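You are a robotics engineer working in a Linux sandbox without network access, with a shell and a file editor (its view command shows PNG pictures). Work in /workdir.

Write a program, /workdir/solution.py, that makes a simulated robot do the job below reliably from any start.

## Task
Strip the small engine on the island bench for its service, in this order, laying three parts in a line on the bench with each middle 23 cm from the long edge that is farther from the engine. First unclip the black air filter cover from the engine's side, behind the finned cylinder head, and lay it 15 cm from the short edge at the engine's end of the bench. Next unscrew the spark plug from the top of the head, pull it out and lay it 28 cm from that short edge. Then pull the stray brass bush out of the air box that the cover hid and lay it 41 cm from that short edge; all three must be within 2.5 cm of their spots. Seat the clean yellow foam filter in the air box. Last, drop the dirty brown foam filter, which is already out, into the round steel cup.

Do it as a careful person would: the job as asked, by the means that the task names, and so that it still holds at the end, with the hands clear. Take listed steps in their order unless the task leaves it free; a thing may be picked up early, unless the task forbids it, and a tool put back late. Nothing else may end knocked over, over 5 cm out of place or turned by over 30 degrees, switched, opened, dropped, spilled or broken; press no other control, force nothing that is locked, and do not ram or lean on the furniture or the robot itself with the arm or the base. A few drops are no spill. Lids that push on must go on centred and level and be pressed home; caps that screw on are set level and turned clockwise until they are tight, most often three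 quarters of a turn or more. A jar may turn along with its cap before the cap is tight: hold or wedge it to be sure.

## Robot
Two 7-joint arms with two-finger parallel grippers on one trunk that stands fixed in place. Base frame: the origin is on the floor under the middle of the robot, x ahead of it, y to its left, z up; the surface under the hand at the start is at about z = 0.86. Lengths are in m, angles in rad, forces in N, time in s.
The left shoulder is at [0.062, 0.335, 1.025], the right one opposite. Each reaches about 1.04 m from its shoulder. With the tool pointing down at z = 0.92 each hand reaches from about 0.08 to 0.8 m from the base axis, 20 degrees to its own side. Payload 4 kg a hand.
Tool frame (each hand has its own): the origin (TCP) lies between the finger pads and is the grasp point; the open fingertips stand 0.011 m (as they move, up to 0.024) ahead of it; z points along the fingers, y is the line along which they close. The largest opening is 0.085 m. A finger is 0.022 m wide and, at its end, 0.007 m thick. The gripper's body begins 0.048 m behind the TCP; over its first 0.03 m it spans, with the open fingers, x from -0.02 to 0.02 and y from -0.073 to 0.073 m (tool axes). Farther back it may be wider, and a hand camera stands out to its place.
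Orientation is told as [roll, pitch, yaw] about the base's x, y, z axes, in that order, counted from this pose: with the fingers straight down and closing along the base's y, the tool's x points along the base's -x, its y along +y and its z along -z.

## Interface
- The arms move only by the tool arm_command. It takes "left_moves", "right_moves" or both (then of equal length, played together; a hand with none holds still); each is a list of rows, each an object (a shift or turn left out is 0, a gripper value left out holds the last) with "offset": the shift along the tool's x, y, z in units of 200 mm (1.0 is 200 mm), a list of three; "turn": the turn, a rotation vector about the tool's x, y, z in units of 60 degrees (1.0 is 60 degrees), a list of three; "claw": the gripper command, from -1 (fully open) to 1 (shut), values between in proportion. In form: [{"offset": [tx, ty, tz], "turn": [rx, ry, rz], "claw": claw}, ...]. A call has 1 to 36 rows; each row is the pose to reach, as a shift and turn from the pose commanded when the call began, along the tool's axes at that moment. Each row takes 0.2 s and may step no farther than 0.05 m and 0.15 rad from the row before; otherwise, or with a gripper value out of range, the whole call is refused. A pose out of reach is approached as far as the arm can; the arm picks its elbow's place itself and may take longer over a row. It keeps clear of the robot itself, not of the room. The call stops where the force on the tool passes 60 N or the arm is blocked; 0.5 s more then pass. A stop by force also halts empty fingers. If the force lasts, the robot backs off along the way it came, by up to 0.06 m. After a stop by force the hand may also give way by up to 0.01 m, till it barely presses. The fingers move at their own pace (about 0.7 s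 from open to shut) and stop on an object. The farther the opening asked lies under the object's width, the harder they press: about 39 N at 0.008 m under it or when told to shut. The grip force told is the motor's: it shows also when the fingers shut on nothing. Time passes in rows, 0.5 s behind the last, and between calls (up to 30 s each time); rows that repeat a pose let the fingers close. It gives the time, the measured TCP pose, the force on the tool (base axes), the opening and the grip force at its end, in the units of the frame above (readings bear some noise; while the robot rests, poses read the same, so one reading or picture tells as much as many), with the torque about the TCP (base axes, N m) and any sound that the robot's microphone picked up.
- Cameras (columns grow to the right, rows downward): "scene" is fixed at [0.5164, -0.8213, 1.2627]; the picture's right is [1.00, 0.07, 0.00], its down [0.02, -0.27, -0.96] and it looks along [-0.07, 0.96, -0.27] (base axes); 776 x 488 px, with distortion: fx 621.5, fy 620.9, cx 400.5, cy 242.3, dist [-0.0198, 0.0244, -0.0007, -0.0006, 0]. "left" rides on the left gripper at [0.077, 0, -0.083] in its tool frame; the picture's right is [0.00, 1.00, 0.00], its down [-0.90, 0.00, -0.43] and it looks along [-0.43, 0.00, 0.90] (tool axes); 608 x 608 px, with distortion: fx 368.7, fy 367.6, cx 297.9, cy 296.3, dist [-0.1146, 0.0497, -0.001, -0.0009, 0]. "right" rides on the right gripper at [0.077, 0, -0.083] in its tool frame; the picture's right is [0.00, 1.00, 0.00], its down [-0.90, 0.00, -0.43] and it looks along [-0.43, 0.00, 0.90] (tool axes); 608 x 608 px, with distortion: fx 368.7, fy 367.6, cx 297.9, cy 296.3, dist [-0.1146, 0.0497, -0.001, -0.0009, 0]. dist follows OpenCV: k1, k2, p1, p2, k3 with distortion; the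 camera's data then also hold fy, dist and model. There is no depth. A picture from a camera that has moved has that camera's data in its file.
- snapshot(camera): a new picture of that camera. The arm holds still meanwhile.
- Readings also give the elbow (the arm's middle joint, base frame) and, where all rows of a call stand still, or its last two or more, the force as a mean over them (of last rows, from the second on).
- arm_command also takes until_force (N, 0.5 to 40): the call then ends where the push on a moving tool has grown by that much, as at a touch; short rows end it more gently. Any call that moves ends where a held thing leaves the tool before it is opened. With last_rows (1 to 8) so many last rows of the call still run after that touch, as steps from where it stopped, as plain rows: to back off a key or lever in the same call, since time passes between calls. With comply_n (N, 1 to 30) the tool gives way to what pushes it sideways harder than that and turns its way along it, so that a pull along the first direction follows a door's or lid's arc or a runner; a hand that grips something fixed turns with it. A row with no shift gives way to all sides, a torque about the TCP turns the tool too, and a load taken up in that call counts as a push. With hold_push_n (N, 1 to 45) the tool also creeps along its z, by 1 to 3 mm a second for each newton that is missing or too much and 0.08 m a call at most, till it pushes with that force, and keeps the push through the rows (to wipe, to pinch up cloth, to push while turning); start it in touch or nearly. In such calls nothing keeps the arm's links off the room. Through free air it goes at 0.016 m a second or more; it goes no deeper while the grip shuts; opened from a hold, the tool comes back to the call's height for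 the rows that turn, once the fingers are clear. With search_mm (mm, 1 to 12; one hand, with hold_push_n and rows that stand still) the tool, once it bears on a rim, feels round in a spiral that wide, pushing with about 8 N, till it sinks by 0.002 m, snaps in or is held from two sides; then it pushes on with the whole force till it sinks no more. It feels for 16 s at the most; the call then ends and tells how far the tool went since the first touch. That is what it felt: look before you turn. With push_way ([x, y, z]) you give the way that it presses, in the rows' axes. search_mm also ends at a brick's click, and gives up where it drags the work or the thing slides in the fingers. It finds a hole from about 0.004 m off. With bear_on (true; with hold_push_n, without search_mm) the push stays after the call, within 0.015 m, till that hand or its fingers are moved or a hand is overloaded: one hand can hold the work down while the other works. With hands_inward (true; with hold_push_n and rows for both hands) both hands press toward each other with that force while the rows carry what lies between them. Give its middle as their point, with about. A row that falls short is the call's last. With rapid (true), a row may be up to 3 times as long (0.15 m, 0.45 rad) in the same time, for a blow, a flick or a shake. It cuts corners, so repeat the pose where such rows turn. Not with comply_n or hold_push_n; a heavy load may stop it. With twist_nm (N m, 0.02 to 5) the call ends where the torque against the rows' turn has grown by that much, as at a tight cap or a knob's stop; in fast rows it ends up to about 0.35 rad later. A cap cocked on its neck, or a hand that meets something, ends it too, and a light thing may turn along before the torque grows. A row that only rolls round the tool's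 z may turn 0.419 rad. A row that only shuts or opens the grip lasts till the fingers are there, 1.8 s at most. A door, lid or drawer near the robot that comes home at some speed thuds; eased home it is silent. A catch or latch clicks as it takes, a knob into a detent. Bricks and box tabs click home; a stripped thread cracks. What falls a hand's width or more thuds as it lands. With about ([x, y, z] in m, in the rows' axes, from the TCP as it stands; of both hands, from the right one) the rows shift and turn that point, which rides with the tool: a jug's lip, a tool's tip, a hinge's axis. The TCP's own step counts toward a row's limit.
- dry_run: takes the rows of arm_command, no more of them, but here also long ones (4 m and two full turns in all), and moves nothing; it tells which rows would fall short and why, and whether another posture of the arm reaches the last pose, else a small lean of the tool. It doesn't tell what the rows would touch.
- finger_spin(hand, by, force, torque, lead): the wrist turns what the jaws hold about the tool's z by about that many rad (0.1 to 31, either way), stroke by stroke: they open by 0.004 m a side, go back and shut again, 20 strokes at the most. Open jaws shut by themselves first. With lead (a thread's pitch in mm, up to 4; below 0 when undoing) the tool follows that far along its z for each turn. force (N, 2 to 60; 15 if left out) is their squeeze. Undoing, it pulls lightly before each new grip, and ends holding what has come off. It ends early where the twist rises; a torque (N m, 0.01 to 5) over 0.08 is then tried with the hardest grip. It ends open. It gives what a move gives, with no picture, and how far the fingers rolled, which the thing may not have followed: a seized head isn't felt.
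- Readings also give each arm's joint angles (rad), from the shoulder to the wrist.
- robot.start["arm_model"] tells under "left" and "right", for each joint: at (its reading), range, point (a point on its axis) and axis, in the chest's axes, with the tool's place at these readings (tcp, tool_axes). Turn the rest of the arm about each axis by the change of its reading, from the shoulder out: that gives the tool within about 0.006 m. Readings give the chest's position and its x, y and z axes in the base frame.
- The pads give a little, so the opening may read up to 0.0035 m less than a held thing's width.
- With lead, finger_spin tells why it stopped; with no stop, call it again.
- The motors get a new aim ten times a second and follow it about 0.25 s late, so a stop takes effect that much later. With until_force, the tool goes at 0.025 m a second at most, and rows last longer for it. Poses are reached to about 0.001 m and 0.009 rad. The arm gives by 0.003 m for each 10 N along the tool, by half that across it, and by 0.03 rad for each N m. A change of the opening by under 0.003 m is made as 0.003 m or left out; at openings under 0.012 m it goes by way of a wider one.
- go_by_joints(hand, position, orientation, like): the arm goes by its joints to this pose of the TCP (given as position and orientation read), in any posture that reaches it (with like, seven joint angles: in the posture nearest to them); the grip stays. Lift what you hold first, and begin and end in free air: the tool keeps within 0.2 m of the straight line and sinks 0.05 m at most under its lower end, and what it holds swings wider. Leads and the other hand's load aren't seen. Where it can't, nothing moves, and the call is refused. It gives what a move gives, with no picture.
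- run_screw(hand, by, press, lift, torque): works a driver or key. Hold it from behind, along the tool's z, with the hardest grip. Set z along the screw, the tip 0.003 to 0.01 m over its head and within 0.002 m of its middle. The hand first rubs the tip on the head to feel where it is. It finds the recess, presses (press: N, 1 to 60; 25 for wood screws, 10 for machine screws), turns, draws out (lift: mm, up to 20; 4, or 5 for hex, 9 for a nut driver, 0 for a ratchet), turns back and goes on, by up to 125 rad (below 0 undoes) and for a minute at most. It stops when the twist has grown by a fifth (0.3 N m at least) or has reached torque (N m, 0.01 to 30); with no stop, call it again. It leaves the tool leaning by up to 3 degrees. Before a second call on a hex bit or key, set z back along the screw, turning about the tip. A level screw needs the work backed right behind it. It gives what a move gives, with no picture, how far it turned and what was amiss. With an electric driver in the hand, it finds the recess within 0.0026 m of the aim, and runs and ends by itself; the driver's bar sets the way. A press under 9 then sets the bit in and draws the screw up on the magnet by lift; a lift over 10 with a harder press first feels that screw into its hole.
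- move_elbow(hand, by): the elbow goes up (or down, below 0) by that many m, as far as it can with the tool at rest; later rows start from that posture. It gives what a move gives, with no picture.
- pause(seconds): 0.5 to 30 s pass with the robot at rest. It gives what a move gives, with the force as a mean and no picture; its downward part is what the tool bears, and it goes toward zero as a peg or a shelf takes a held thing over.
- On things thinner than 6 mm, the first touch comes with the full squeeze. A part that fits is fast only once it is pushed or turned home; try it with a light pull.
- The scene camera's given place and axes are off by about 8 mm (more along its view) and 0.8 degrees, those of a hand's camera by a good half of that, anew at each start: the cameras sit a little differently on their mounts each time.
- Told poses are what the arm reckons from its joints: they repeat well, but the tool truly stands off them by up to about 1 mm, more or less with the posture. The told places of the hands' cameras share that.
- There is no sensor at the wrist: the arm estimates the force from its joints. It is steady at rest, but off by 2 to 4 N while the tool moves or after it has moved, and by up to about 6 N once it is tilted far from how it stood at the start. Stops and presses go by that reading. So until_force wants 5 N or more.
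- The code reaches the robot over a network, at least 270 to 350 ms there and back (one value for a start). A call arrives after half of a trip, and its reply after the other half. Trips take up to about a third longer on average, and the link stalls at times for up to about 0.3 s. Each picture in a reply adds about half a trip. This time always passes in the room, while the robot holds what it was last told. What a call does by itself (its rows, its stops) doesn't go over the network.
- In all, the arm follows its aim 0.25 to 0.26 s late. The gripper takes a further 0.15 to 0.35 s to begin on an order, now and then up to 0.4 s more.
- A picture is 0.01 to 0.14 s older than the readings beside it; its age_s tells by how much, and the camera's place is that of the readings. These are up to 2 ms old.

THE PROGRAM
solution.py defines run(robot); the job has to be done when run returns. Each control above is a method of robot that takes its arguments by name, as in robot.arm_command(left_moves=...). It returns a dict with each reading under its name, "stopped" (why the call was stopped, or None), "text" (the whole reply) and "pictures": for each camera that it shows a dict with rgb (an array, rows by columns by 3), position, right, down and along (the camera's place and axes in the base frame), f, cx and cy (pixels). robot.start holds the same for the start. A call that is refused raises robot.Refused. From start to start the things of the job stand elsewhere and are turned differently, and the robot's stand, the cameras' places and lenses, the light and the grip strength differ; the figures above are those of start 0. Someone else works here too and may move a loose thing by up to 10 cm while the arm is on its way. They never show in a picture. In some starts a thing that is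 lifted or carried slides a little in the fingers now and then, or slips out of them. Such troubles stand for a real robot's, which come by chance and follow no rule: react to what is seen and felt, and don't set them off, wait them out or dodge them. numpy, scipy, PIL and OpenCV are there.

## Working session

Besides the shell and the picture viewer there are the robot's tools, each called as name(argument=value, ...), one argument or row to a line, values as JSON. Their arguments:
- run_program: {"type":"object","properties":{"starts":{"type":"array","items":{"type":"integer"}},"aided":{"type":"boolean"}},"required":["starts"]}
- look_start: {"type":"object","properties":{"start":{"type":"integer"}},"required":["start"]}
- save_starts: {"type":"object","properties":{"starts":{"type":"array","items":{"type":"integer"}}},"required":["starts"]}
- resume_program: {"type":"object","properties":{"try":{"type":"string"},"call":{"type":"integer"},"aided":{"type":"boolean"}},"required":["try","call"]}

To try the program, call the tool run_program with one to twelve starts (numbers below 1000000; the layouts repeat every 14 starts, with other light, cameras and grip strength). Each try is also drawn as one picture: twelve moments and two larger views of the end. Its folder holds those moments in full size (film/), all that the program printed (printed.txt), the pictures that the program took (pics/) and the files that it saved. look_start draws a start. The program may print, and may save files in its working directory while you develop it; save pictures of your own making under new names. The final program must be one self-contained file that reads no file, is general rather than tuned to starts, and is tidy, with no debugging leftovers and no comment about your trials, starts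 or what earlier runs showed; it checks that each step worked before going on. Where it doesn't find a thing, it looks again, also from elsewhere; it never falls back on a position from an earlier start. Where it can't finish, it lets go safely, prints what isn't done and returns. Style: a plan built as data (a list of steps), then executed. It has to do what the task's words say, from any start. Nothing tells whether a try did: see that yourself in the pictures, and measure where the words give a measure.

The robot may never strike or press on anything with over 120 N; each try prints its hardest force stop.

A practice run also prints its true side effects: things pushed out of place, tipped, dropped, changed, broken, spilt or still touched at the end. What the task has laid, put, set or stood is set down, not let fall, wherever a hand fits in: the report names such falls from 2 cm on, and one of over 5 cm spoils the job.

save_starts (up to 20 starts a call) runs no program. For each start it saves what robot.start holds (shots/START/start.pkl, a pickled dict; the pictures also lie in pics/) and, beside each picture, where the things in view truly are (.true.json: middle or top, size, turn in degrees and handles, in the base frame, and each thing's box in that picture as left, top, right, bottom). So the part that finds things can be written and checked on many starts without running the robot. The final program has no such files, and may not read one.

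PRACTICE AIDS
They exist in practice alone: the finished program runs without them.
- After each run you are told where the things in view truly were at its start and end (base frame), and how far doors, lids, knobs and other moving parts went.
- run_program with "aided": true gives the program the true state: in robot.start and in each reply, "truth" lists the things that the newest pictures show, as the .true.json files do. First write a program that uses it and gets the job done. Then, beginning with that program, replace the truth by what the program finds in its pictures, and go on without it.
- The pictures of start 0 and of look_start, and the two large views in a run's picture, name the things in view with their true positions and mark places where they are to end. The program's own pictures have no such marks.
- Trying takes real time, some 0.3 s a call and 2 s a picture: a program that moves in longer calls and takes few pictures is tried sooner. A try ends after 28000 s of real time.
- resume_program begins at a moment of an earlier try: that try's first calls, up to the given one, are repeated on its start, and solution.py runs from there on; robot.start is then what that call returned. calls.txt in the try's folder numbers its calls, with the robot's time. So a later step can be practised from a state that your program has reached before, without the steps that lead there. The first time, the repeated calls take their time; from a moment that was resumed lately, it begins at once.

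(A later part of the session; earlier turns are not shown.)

run_program(
  starts=[200,201,202,203,204,205,206],
)

```text
start 200: the program ran to its end; ended at 304 s after 157 calls; force stops 0; side effects: none; picture: runs/021_start200/film.png
truly, at the start (base frame, m): air filter cover middle [0.53, 0.355, 1.036], turned 0.0 degrees; island bench top top [1.0, 0.12, 0.86], turned 0.0 degrees; sooty spark plug middle [0.42, 0.32, 1.067], turned 0.0 degrees; new foam air filter middle [0.32, 0.1, 0.872]; engine air box top [0.53, 0.355, 0.989], turned 0.0 degrees; dirty foam air filter middle [0.72, -0.15, 0.872]; steel parts cup middle [0.437, -0.22, 0.885], turned 146.0 degrees; front left head bolt middle [0.376, 0.276, 1.051], turned to 150.0 degrees (shut 0.0, open 240.0); front right head bolt middle [0.464, 0.276, 1.051], turned to 150.0 degrees (shut 0.0, open 240.0); back left head bolt middle [0.376, 0.364, 1.051], turned to 240.0 degrees (shut 0.0, open 240.0); back right head bolt middle [0.464, 0.364, 1.051], turned to 240.0 degrees (shut 0.0, open 240.0); oil filler cap middle [0.508, 0.265, 0.991], turned 0.0 degrees; engine flywheel middle [0.328, 0.32, 0.937], turned to 0.0 degrees (shut 0.0, open 360.0); nut bin middle [0.24, 0.22, 0.88], turned 180.0 degrees; hex nut middle [0.24, 0.189, 0.868], turned -140.0 degrees; hex nut middle [0.24, 0.222, 0.868], turned -160.0 degrees
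truly, at the end (base frame, m): air filter cover middle [0.35, -0.049, 0.876], turned 0.0 degrees; sooty spark plug middle [0.486, -0.048, 0.87], turned -10.0 degrees; bronze bush middle [0.61, -0.05, 0.866], turned 143.0 degrees; new foam air filter middle [0.531, 0.355, 1.001]; engine air box top [0.53, 0.355, 0.989], turned 0.0 degrees; dirty foam air filter middle [0.439, -0.218, 0.875]; steel parts cup middle [0.437, -0.22, 0.885], turned 146.0 degrees; back left head bolt middle [0.376, 0.364, 1.051], turned to 240.0 degrees (shut 0.0, open 240.0); back right head bolt middle [0.464, 0.364, 1.051], turned to 240.0 degrees (shut 0.0, open 240.0); front left head bolt middle [0.376, 0.276, 1.051], turned to 150.0 degrees (shut 0.0, open 240.0); front right head bolt middle [0.464, 0.276, 1.051], turned to 150.0 degrees (shut 0.0, open 240.0); engine flywheel middle [0.328, 0.32, 0.937], turned to 0.0 degrees (shut 0.0, open 360.0); oil filler cap middle [0.508, 0.265, 0.991], turned 0.0 degrees; hex nut middle [0.24, 0.255, 0.868], turned 180.0 degrees; nut bin middle [0.24, 0.22, 0.88], turned 180.0 degrees
truly, parts that move: front left head bolt turns from 0 (shut) to 240 (open) degrees: 150 at the start, 150 to 150 on the way, 150 at the end; front right head bolt turns from 0 (shut) to 240 (open) degrees: 150 at the start, 150 to 150 on the way, 150 at the end; back left head bolt turns from 0 (shut) to 240 (open) degrees: 240 at the start, 240 to 240 on the way, 240 at the end; back right head bolt turns from 0 (shut) to 240 (open) degrees: 240 at the start, 240 to 240 on the way, 240 at the end; engine flywheel turns from 0 (shut) to 360 (open) degrees: 0 at the start, 0 to 0 on the way, 0 at the end; front left wheel nut turns from 0 (shut) to 240 (open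) degrees: 150 at the start, 150 to 150 on the way, 150 at the end; back left wheel nut turns from 0 (shut) to 240 (open) degrees: 240 at the start, 240 to 240 on the way, 240 at the end; front right wheel nut turns from 0 (shut) to 240 (open) degrees: 240 at the start, 240 to 240 on the way, 240 at the end
The job is done.

start 201: the program ran to its end; ended at 303 s after 158 calls; force stops 0; side effects: none; picture: runs/021_start201/film.png
truly, at the start (base frame, m): air filter cover middle [0.63, 0.355, 1.036], turned 0.0 degrees; sooty spark plug middle [0.52, 0.32, 1.067], turned 0.0 degrees; new foam air filter middle [0.42, 0.1, 0.872]; engine air box top [0.63, 0.355, 0.989], turned 0.0 degrees; dirty foam air filter middle [0.82, -0.15, 0.872]; steel parts cup middle [0.447, -0.206, 0.885], turned -162.0 degrees; back left head bolt middle [0.476, 0.364, 1.051], turned to 240.0 degrees (shut 0.0, open 240.0); back right head bolt middle [0.564, 0.364, 1.051], turned to 240.0 degrees (shut 0.0, open 240.0); front left head bolt middle [0.476, 0.276, 1.051], turned to 150.0 degrees (shut 0.0, open 240.0)
truly, at the end (base frame, m): air filter cover middle [0.451, -0.05, 0.876], turned 0.0 degrees; sooty spark plug middle [0.575, -0.046, 0.87], turned 177.0 degrees; bronze bush middle [0.711, -0.048, 0.866], turned 148.0 degrees; new foam air filter middle [0.631, 0.356, 1.001]; engine air box top [0.63, 0.355, 0.989], turned 0.0 degrees; dirty foam air filter middle [0.447, -0.206, 0.875]; steel parts cup middle [0.447, -0.206, 0.885], turned -162.0 degrees; back left head bolt middle [0.476, 0.364, 1.051], turned to 240.0 degrees (shut 0.0, open 240.0); front left head bolt middle [0.476, 0.276, 1.051], turned to 150.0 degrees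 (shut 0.0, open 240.0); back right head bolt middle [0.564, 0.364, 1.051], turned to 240.0 degrees (shut 0.0, open 240.0); engine flywheel middle [0.428, 0.32, 0.937], turned to 0.0 degrees (shut 0.0, open 360.0); front right head bolt middle [0.564, 0.276, 1.051], turned to 150.0 degrees (shut 0.0, open 240.0); oil filler cap middle [0.608, 0.265, 0.991], turned 0.0 degrees; hex nut middle [0.34, 0.255, 0.868], turned 180.0 degrees; nut bin middle [0.34, 0.22, 0.88], turned 180.0 degrees
truly, parts that move: back left head bolt turns from 0 (shut) to 240 (open) degrees: 240 at the start, 240 to 240 on the way, 240 at the end; back right head bolt turns from 0 (shut) to 240 (open) degrees: 240 at the start, 240 to 240 on the way, 240 at the end; front left head bolt turns from 0 (shut) to 240 (open) degrees: 150 at the start, 150 to 150 on the way, 150 at the end; engine flywheel turns from 0 (shut) to 360 (open) degrees: 0 at the start, 0 to 0 on the way, 0 at the end; front right head bolt turns from 0 (shut) to 240 (open) degrees: 150 at the start, 150 to 150 on the way, 150 at the end; front left wheel nut turns from 0 (shut) to 240 (open) degrees: 150 at the start, 150 to 150 on the way, 150 at the end; back left wheel nut turns from 0 (shut) to 240 (open) degrees: 240 at the start, 240 to 240 on the way, 240 at the end; front right wheel nut turns from 0 (shut) to 240 (open) degrees: 240 at the start, 240 to 240 on the way, 240 at the end
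The job is done.

start 202: the program ran to its end; ended at 306 s after 159 calls; force stops 0; side effects: none; picture: runs/021_start202/film.png
truly, at the start (base frame, m): air filter cover middle [0.53, 0.305, 1.036], turned 0.0 degrees; island bench top top [1.0, 0.07, 0.86], turned 0.0 degrees; sooty spark plug middle [0.42, 0.27, 1.067], turned 0.0 degrees; new foam air filter middle [0.32, 0.05, 0.872]; engine air box top [0.53, 0.305, 0.989], turned 0.0 degrees; dirty foam air filter middle [0.72, -0.2, 0.872]; steel parts cup middle [0.571, -0.218, 0.885], turned 96.0 degrees; front left head bolt middle [0.376, 0.226, 1.051], turned to 150.0 degrees (shut 0.0, open 240.0); front right head bolt middle [0.464, 0.226, 1.051], turned to 150.0 degrees (shut 0.0, open 240.0); back left head bolt middle [0.376, 0.314, 1.051], turned to 240.0 degrees (shut 0.0, open 240.0); back right head bolt middle [0.464, 0.314, 1.051], turned to 240.0 degrees (shut 0.0, open 240.0); oil filler cap middle [0.508, 0.215, 0.991], turned 0.0 degrees; engine flywheel middle [0.328, 0.27, 0.937], turned to 0.0 degrees (shut 0.0, open 360.0); nut bin middle [0.24, 0.17, 0.88], turned -180.0 degrees; hex nut middle [0.24, 0.172, 0.868], turned -160.0 degrees; hex nut middle [0.24, 0.139, 0.868], turned -140.0 degrees
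truly, at the end (base frame, m): air filter cover middle [0.35, -0.097, 0.876], turned 0.0 degrees; sooty spark plug middle [0.488, -0.096, 0.87], turned -14.0 degrees; bronze bush middle [0.61, -0.096, 0.866], turned 145.0 degrees; new foam air filter middle [0.529, 0.305, 1.001]; engine air box top [0.53, 0.305, 0.989], turned 0.0 degrees; dirty foam air filter middle [0.571, -0.216, 0.875]; steel parts cup middle [0.571, -0.218, 0.885], turned 96.0 degrees; back left head bolt middle [0.376, 0.314, 1.051], turned to 240.0 degrees (shut 0.0, open 240.0); back right head bolt middle [0.464, 0.314, 1.051], turned to 240.0 degrees (shut 0.0, open 240.0); front left head bolt middle [0.376, 0.226, 1.051], turned to 150.0 degrees (shut 0.0, open 240.0); front right head bolt middle [0.464, 0.226, 1.051], turned to 150.0 degrees (shut 0.0, open 240.0); engine flywheel middle [0.328, 0.27, 0.937], turned to 0.0 degrees (shut 0.0, open 360.0); oil filler cap middle [0.508, 0.215, 0.991], turned 0.0 degrees
truly, parts that move: front left head bolt turns from 0 (shut) to 240 (open) degrees: 150 at the start, 150 to 150 on the way, 150 at the end; front right head bolt turns from 0 (shut) to 240 (open) degrees: 150 at the start, 150 to 150 on the way, 150 at the end; back left head bolt turns from 0 (shut) to 240 (open) degrees: 240 at the start, 240 to 240 on the way, 240 at the end; back right head bolt turns from 0 (shut) to 240 (open) degrees: 240 at the start, 240 to 240 on the way, 240 at the end; engine flywheel turns from 0 (shut) to 360 (open) degrees: 0 at the start, 0 to 0 on the way, 0 at the end; front left wheel nut turns from 0 (shut) to 240 (open) degrees: 150 at the start, 150 to 150 on the way, 150 at the end; back left wheel nut turns from 0 (shut) to 240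 (open) degrees: 240 at the start, 240 to 240 on the way, 240 at the end; front right wheel nut turns from 0 (shut) to 240 (open) degrees: 240 at the start, 240 to 240 on the way, 240 at the end
The job is done.

start 203: the program ran to its end; ended at 305 s after 158 calls; force stops 0; side effects: none; picture: runs/021_start203/film.png
truly, at the start (base frame, m): air filter cover middle [0.53, 0.355, 1.036], turned 0.0 degrees; island bench top top [1.0, 0.12, 0.86], turned 0.0 degrees; sooty spark plug middle [0.42, 0.32, 1.067], turned 0.0 degrees; new foam air filter middle [0.32, 0.1, 0.872]; engine air box top [0.53, 0.355, 0.989], turned 0.0 degrees; dirty foam air filter middle [0.72, -0.15, 0.872]; steel parts cup middle [0.537, -0.198, 0.885], turned -5.0 degrees; back left head bolt middle [0.376, 0.364, 1.051], turned to 240.0 degrees (shut 0.0, open 240.0); back right head bolt middle [0.464, 0.364, 1.051], turned to 240.0 degrees (shut 0.0, open 240.0); front left head bolt middle [0.376, 0.276, 1.051], turned to 150.0 degrees (shut 0.0, open 240.0); front right head bolt middle [0.464, 0.276, 1.051], turned to 150.0 degrees (shut 0.0, open 240.0); engine flywheel middle [0.328, 0.32, 0.937], turned to 0.0 degrees (shut 0.0, open 360.0); oil filler cap middle [0.508, 0.265, 0.991], turned 0.0 degrees
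truly, at the end (base frame, m): air filter cover middle [0.349, -0.047, 0.876], turned 0.0 degrees; sooty spark plug middle [0.474, -0.044, 0.87], turned 171.0 degrees; bronze bush middle [0.61, -0.047, 0.866], turned 143.0 degrees; new foam air filter middle [0.532, 0.355, 1.001]; engine air box top [0.53, 0.355, 0.989], turned 0.0 degrees; dirty foam air filter middle [0.539, -0.197, 0.875]; steel parts cup middle [0.537, -0.198, 0.885], turned -5.0 degrees; back left head bolt middle [0.376, 0.364, 1.051], turned to 240.0 degrees (shut 0.0, open 240.0); back right head bolt middle [0.464, 0.364, 1.051], turned to 240.0 degrees (shut 0.0, open 240.0); front left head bolt middle [0.376, 0.276, 1.051], turned to 150.0 degrees (shut 0.0, open 240.0); front right head bolt middle [0.464, 0.276, 1.051], turned to 150.0 degrees (shut 0.0, open 240.0); engine flywheel middle [0.328, 0.32, 0.937], turned to 0.0 degrees (shut 0.0, open 360.0); oil filler cap middle [0.508, 0.265, 0.991], turned 0.0 degrees; hex nut middle [0.24, 0.255, 0.868], turned 180.0 degrees; nut bin middle [0.24, 0.22, 0.88], turned 180.0 degrees
truly, parts that move: back left head bolt turns from 0 (shut) to 240 (open) degrees: 240 at the start, 240 to 240 on the way, 240 at the end; back right head bolt turns from 0 (shut) to 240 (open) degrees: 240 at the start, 240 to 240 on the way, 240 at the end; front left head bolt turns from 0 (shut) to 240 (open) degrees: 150 at the start, 150 to 150 on the way, 150 at the end; front right head bolt turns from 0 (shut) to 240 (open) degrees: 150 at the start, 150 to 150 on the way, 150 at the end; engine flywheel turns from 0 (shut) to 360 (open) degrees: 0 at the start, 0 to 0 on the way, 0 at the end; front left wheel nut turns from 0 (shut) to 240 (open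) degrees: 150 at the start, 150 to 150 on the way, 150 at the end; back left wheel nut turns from 0 (shut) to 240 (open) degrees: 240 at the start, 240 to 240 on the way, 240 at the end; front right wheel nut turns from 0 (shut) to 240 (open) degrees: 240 at the start, 240 to 240 on the way, 240 at the end
The job is done.

start 204: the program ran to its end; ended at 318 s after 159 calls; force stops 0; side effects: none; picture: runs/021_start204/film.png
truly, at the start (base frame, m): air filter cover middle [0.53, 0.305, 1.036], turned 0.0 degrees; island bench top top [1.0, 0.07, 0.86], turned 0.0 degrees; sooty spark plug middle [0.42, 0.27, 1.067], turned 0.0 degrees; new foam air filter middle [0.32, 0.05, 0.872]; engine air box top [0.53, 0.305, 0.989], turned 0.0 degrees; dirty foam air filter middle [0.72, -0.2, 0.872]; steel parts cup middle [0.396, -0.255, 0.885], turned 103.0 degrees; front left head bolt middle [0.376, 0.226, 1.051], turned to 150.0 degrees (shut 0.0, open 240.0); back left head bolt middle [0.376, 0.314, 1.051], turned to 240.0 degrees (shut 0.0, open 240.0); front right head bolt middle [0.464, 0.226, 1.051], turned to 150.0 degrees (shut 0.0, open 240.0); back right head bolt middle [0.464, 0.314, 1.051], turned to 240.0 degrees (shut 0.0, open 240.0); engine flywheel middle [0.328, 0.27, 0.937], turned to 0.0 degrees (shut 0.0, open 360.0); oil filler cap middle [0.508, 0.215, 0.991], turned 0.0 degrees; nut bin middle [0.24, 0.17, 0.88], turned 180.0 degrees; hex nut middle [0.24, 0.205, 0.868], turned 180.0 degrees; hex nut middle [0.24, 0.172, 0.868], turned -160.0 degrees
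truly, at the end (base frame, m): air filter cover middle [0.35, -0.099, 0.876], turned 0.0 degrees; sooty spark plug middle [0.475, -0.096, 0.87], turned 167.0 degrees; bronze bush middle [0.61, -0.1, 0.866], turned 145.0 degrees; new foam air filter middle [0.531, 0.305, 1.001]; engine air box top [0.53, 0.305, 0.989], turned 0.0 degrees; dirty foam air filter middle [0.395, -0.256, 0.875]; steel parts cup middle [0.396, -0.255, 0.885], turned 103.0 degrees; back left head bolt middle [0.376, 0.314, 1.051], turned to 240.0 degrees (shut 0.0, open 240.0); back right head bolt middle [0.464, 0.314, 1.051], turned to 240.0 degrees (shut 0.0, open 240.0); front left head bolt middle [0.376, 0.226, 1.051], turned to 150.0 degrees (shut 0.0, open 240.0); front right head bolt middle [0.464, 0.226, 1.051], turned to 150.0 degrees (shut 0.0, open 240.0); engine flywheel middle [0.328, 0.27, 0.937], turned to 0.0 degrees (shut 0.0, open 360.0); oil filler cap middle [0.508, 0.215, 0.991], turned 0.0 degrees; hex nut middle [0.24, 0.205, 0.868], turned 180.0 degrees
truly, parts that move: front left head bolt turns from 0 (shut) to 240 (open) degrees: 150 at the start, 150 to 150 on the way, 150 at the end; back left head bolt turns from 0 (shut) to 240 (open) degrees: 240 at the start, 240 to 240 on the way, 240 at the end; front right head bolt turns from 0 (shut) to 240 (open) degrees: 150 at the start, 150 to 150 on the way, 150 at the end; back right head bolt turns from 0 (shut) to 240 (open) degrees: 240 at the start, 240 to 240 on the way, 240 at the end; engine flywheel turns from 0 (shut) to 360 (open) degrees: 0 at the start, 0 to 0 on the way, 0 at the end; front left wheel nut turns from 0 (shut) to 240 (open) degrees: 150 at the start, 150 to 150 on the way, 150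 at the end; back left wheel nut turns from 0 (shut) to 240 (open) degrees: 240 at the start, 240 to 240 on the way, 240 at the end; front right wheel nut turns from 0 (shut) to 240 (open) degrees: 240 at the start, 240 to 240 on the way, 240 at the end
The job is done.

start 205: the program ran to its end; ended at 328 s after 160 calls; force stops 0; side effects: none; picture: runs/021_start205/film.png
truly, at the start (base frame, m): air filter cover middle [0.58, 0.405, 1.036], turned 0.0 degrees; island bench top top [1.05, 0.17, 0.86], turned 0.0 degrees; sooty spark plug middle [0.47, 0.37, 1.067], turned 0.0 degrees; new foam air filter middle [0.37, 0.15, 0.872]; engine air box top [0.58, 0.405, 0.989], turned 0.0 degrees; dirty foam air filter middle [0.77, -0.1, 0.872]; steel parts cup middle [0.619, -0.176, 0.885], turned -81.0 degrees; front left head bolt middle [0.426, 0.326, 1.051], turned to 150.0 degrees (shut 0.0, open 240.0); back left head bolt middle [0.426, 0.414, 1.051], turned to 240.0 degrees (shut 0.0, open 240.0); front right head bolt middle [0.514, 0.326, 1.051], turned to 150.0 degrees (shut 0.0, open 240.0); back right head bolt middle [0.514, 0.414, 1.051], turned to 240.0 degrees (shut 0.0, open 240.0); engine flywheel middle [0.378, 0.37, 0.937], turned to 0.0 degrees (shut 0.0, open 360.0); nut bin middle [0.29, 0.27, 0.88], turned 180.0 degrees; hex nut middle [0.29, 0.272, 0.868], turned -160.0 degrees; hex nut middle [0.29, 0.239, 0.868], turned -140.0 degrees; hex nut middle [0.29, 0.305, 0.868], turned 180.0 degrees
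truly, at the end (base frame, m): air filter cover middle [0.401, 0.0, 0.876], turned 0.0 degrees; sooty spark plug middle [0.525, 0.002, 0.87], turned 175.0 degrees; bronze bush middle [0.66, -0.001, 0.866], turned 143.0 degrees; new foam air filter middle [0.582, 0.404, 1.001]; engine air box top [0.58, 0.405, 0.989], turned 0.0 degrees; dirty foam air filter middle [0.616, -0.176, 0.875]; steel parts cup middle [0.619, -0.176, 0.885], turned -81.0 degrees; back left head bolt middle [0.426, 0.414, 1.051], turned to 240.0 degrees (shut 0.0, open 240.0); front left head bolt middle [0.426, 0.326, 1.051], turned to 150.0 degrees (shut 0.0, open 240.0); back right head bolt middle [0.514, 0.414, 1.051], turned to 240.0 degrees (shut 0.0, open 240.0); front right head bolt middle [0.514, 0.326, 1.051], turned to 150.0 degrees (shut 0.0, open 240.0); engine flywheel middle [0.378, 0.37, 0.937], turned to 0.0 degrees (shut 0.0, open 360.0); oil filler cap middle [0.558, 0.315, 0.991], turned 0.0 degrees; hex nut middle [0.29, 0.305, 0.868], turned 180.0 degrees; nut bin middle [0.29, 0.27, 0.88], turned 180.0 degrees
truly, parts that move: front left head bolt turns from 0 (shut) to 240 (open) degrees: 150 at the start, 150 to 150 on the way, 150 at the end; back left head bolt turns from 0 (shut) to 240 (open) degrees: 240 at the start, 240 to 240 on the way, 240 at the end; front right head bolt turns from 0 (shut) to 240 (open) degrees: 150 at the start, 150 to 150 on the way, 150 at the end; back right head bolt turns from 0 (shut) to 240 (open) degrees: 240 at the start, 240 to 240 on the way, 240 at the end; engine flywheel turns from 0 (shut) to 360 (open) degrees: 0 at the start, 0 to 0 on the way, 0 at the end; front left wheel nut turns from 0 (shut) to 240 (open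) degrees: 150 at the start, 150 to 150 on the way, 150 at the end; back left wheel nut turns from 0 (shut) to 240 (open) degrees: 240 at the start, 240 to 240 on the way, 240 at the end; front right wheel nut turns from 0 (shut) to 240 (open) degrees: 240 at the start, 240 to 240 on the way, 240 at the end
The job is done.

start 206: the program ran to its end; ended at 318 s after 159 calls; force stops 0; side effects: none; picture: runs/021_start206/film.png
truly, at the start (base frame, m): air filter cover middle [0.53, 0.355, 1.036], turned 0.0 degrees; island bench top top [1.0, 0.12, 0.86], turned 0.0 degrees; sooty spark plug middle [0.42, 0.32, 1.067], turned 0.0 degrees; new foam air filter middle [0.32, 0.1, 0.872]; engine air box top [0.53, 0.355, 0.989], turned 0.0 degrees; dirty foam air filter middle [0.72, -0.15, 0.872]; steel parts cup middle [0.335, -0.174, 0.885], turned -125.0 degrees; front left head bolt middle [0.376, 0.276, 1.051], turned to 150.0 degrees (shut 0.0, open 240.0); back left head bolt middle [0.376, 0.364, 1.051], turned to 240.0 degrees (shut 0.0, open 240.0); front right head bolt middle [0.464, 0.276, 1.051], turned to 150.0 degrees (shut 0.0, open 240.0); back right head bolt middle [0.464, 0.364, 1.051], turned to 240.0 degrees (shut 0.0, open 240.0); engine flywheel middle [0.328, 0.32, 0.937], turned to 0.0 degrees (shut 0.0, open 360.0); oil filler cap middle [0.508, 0.265, 0.991], turned 0.0 degrees; nut bin middle [0.24, 0.22, 0.88], turned 180.0 degrees; hex nut middle [0.24, 0.222, 0.868], turned -160.0 degrees; hex nut middle [0.24, 0.255, 0.868], turned 180.0 degrees
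truly, at the end (base frame, m): air filter cover middle [0.351, -0.05, 0.876], turned 0.0 degrees; sooty spark plug middle [0.475, -0.046, 0.87], turned 170.0 degrees; bronze bush middle [0.611, -0.05, 0.866], turned 142.0 degrees; new foam air filter middle [0.531, 0.356, 1.001]; engine air box top [0.53, 0.355, 0.989], turned 0.0 degrees; dirty foam air filter middle [0.336, -0.173, 0.875]; steel parts cup middle [0.335, -0.174, 0.885], turned -125.0 degrees; back left head bolt middle [0.376, 0.364, 1.051], turned to 240.0 degrees (shut 0.0, open 240.0); back right head bolt middle [0.464, 0.364, 1.051], turned to 240.0 degrees (shut 0.0, open 240.0); front left head bolt middle [0.376, 0.276, 1.051], turned to 150.0 degrees (shut 0.0, open 240.0); front right head bolt middle [0.464, 0.276, 1.051], turned to 150.0 degrees (shut 0.0, open 240.0); engine flywheel middle [0.328, 0.32, 0.937], turned to 0.0 degrees (shut 0.0, open 360.0); oil filler cap middle [0.508, 0.265, 0.991], turned 0.0 degrees; hex nut middle [0.24, 0.255, 0.868], turned 180.0 degrees; nut bin middle [0.24, 0.22, 0.88], turned 180.0 degrees; hex nut middle [0.24, 0.222, 0.868], turned -160.0 degrees
truly, parts that move: front left head bolt turns from 0 (shut) to 240 (open) degrees: 150 at the start, 150 to 150 on the way, 150 at the end; back left head bolt turns from 0 (shut) to 240 (open) degrees: 240 at the start, 240 to 240 on the way, 240 at the end; front right head bolt turns from 0 (shut) to 240 (open) degrees: 150 at the start, 150 to 150 on the way, 150 at the end; back right head bolt turns from 0 (shut) to 240 (open) degrees: 240 at the start, 240 to 240 on the way, 240 at the end; engine flywheel turns from 0 (shut) to 360 (open) degrees: 0 at the start, 0 to 0 on the way, 0 at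 the end; front left wheel nut turns from 0 (shut) to 240 (open) degrees: 150 at the start, 150 to 150 on the way, 150 at the end; back left wheel nut turns from 0 (shut) to 240 (open) degrees: 240 at the start, 240 to 240 on the way, 240 at the end; front right wheel nut turns from 0 (shut) to 240 (open) degrees: 240 at the start, 240 to 240 on the way, 240 at the end
The job is done.
```

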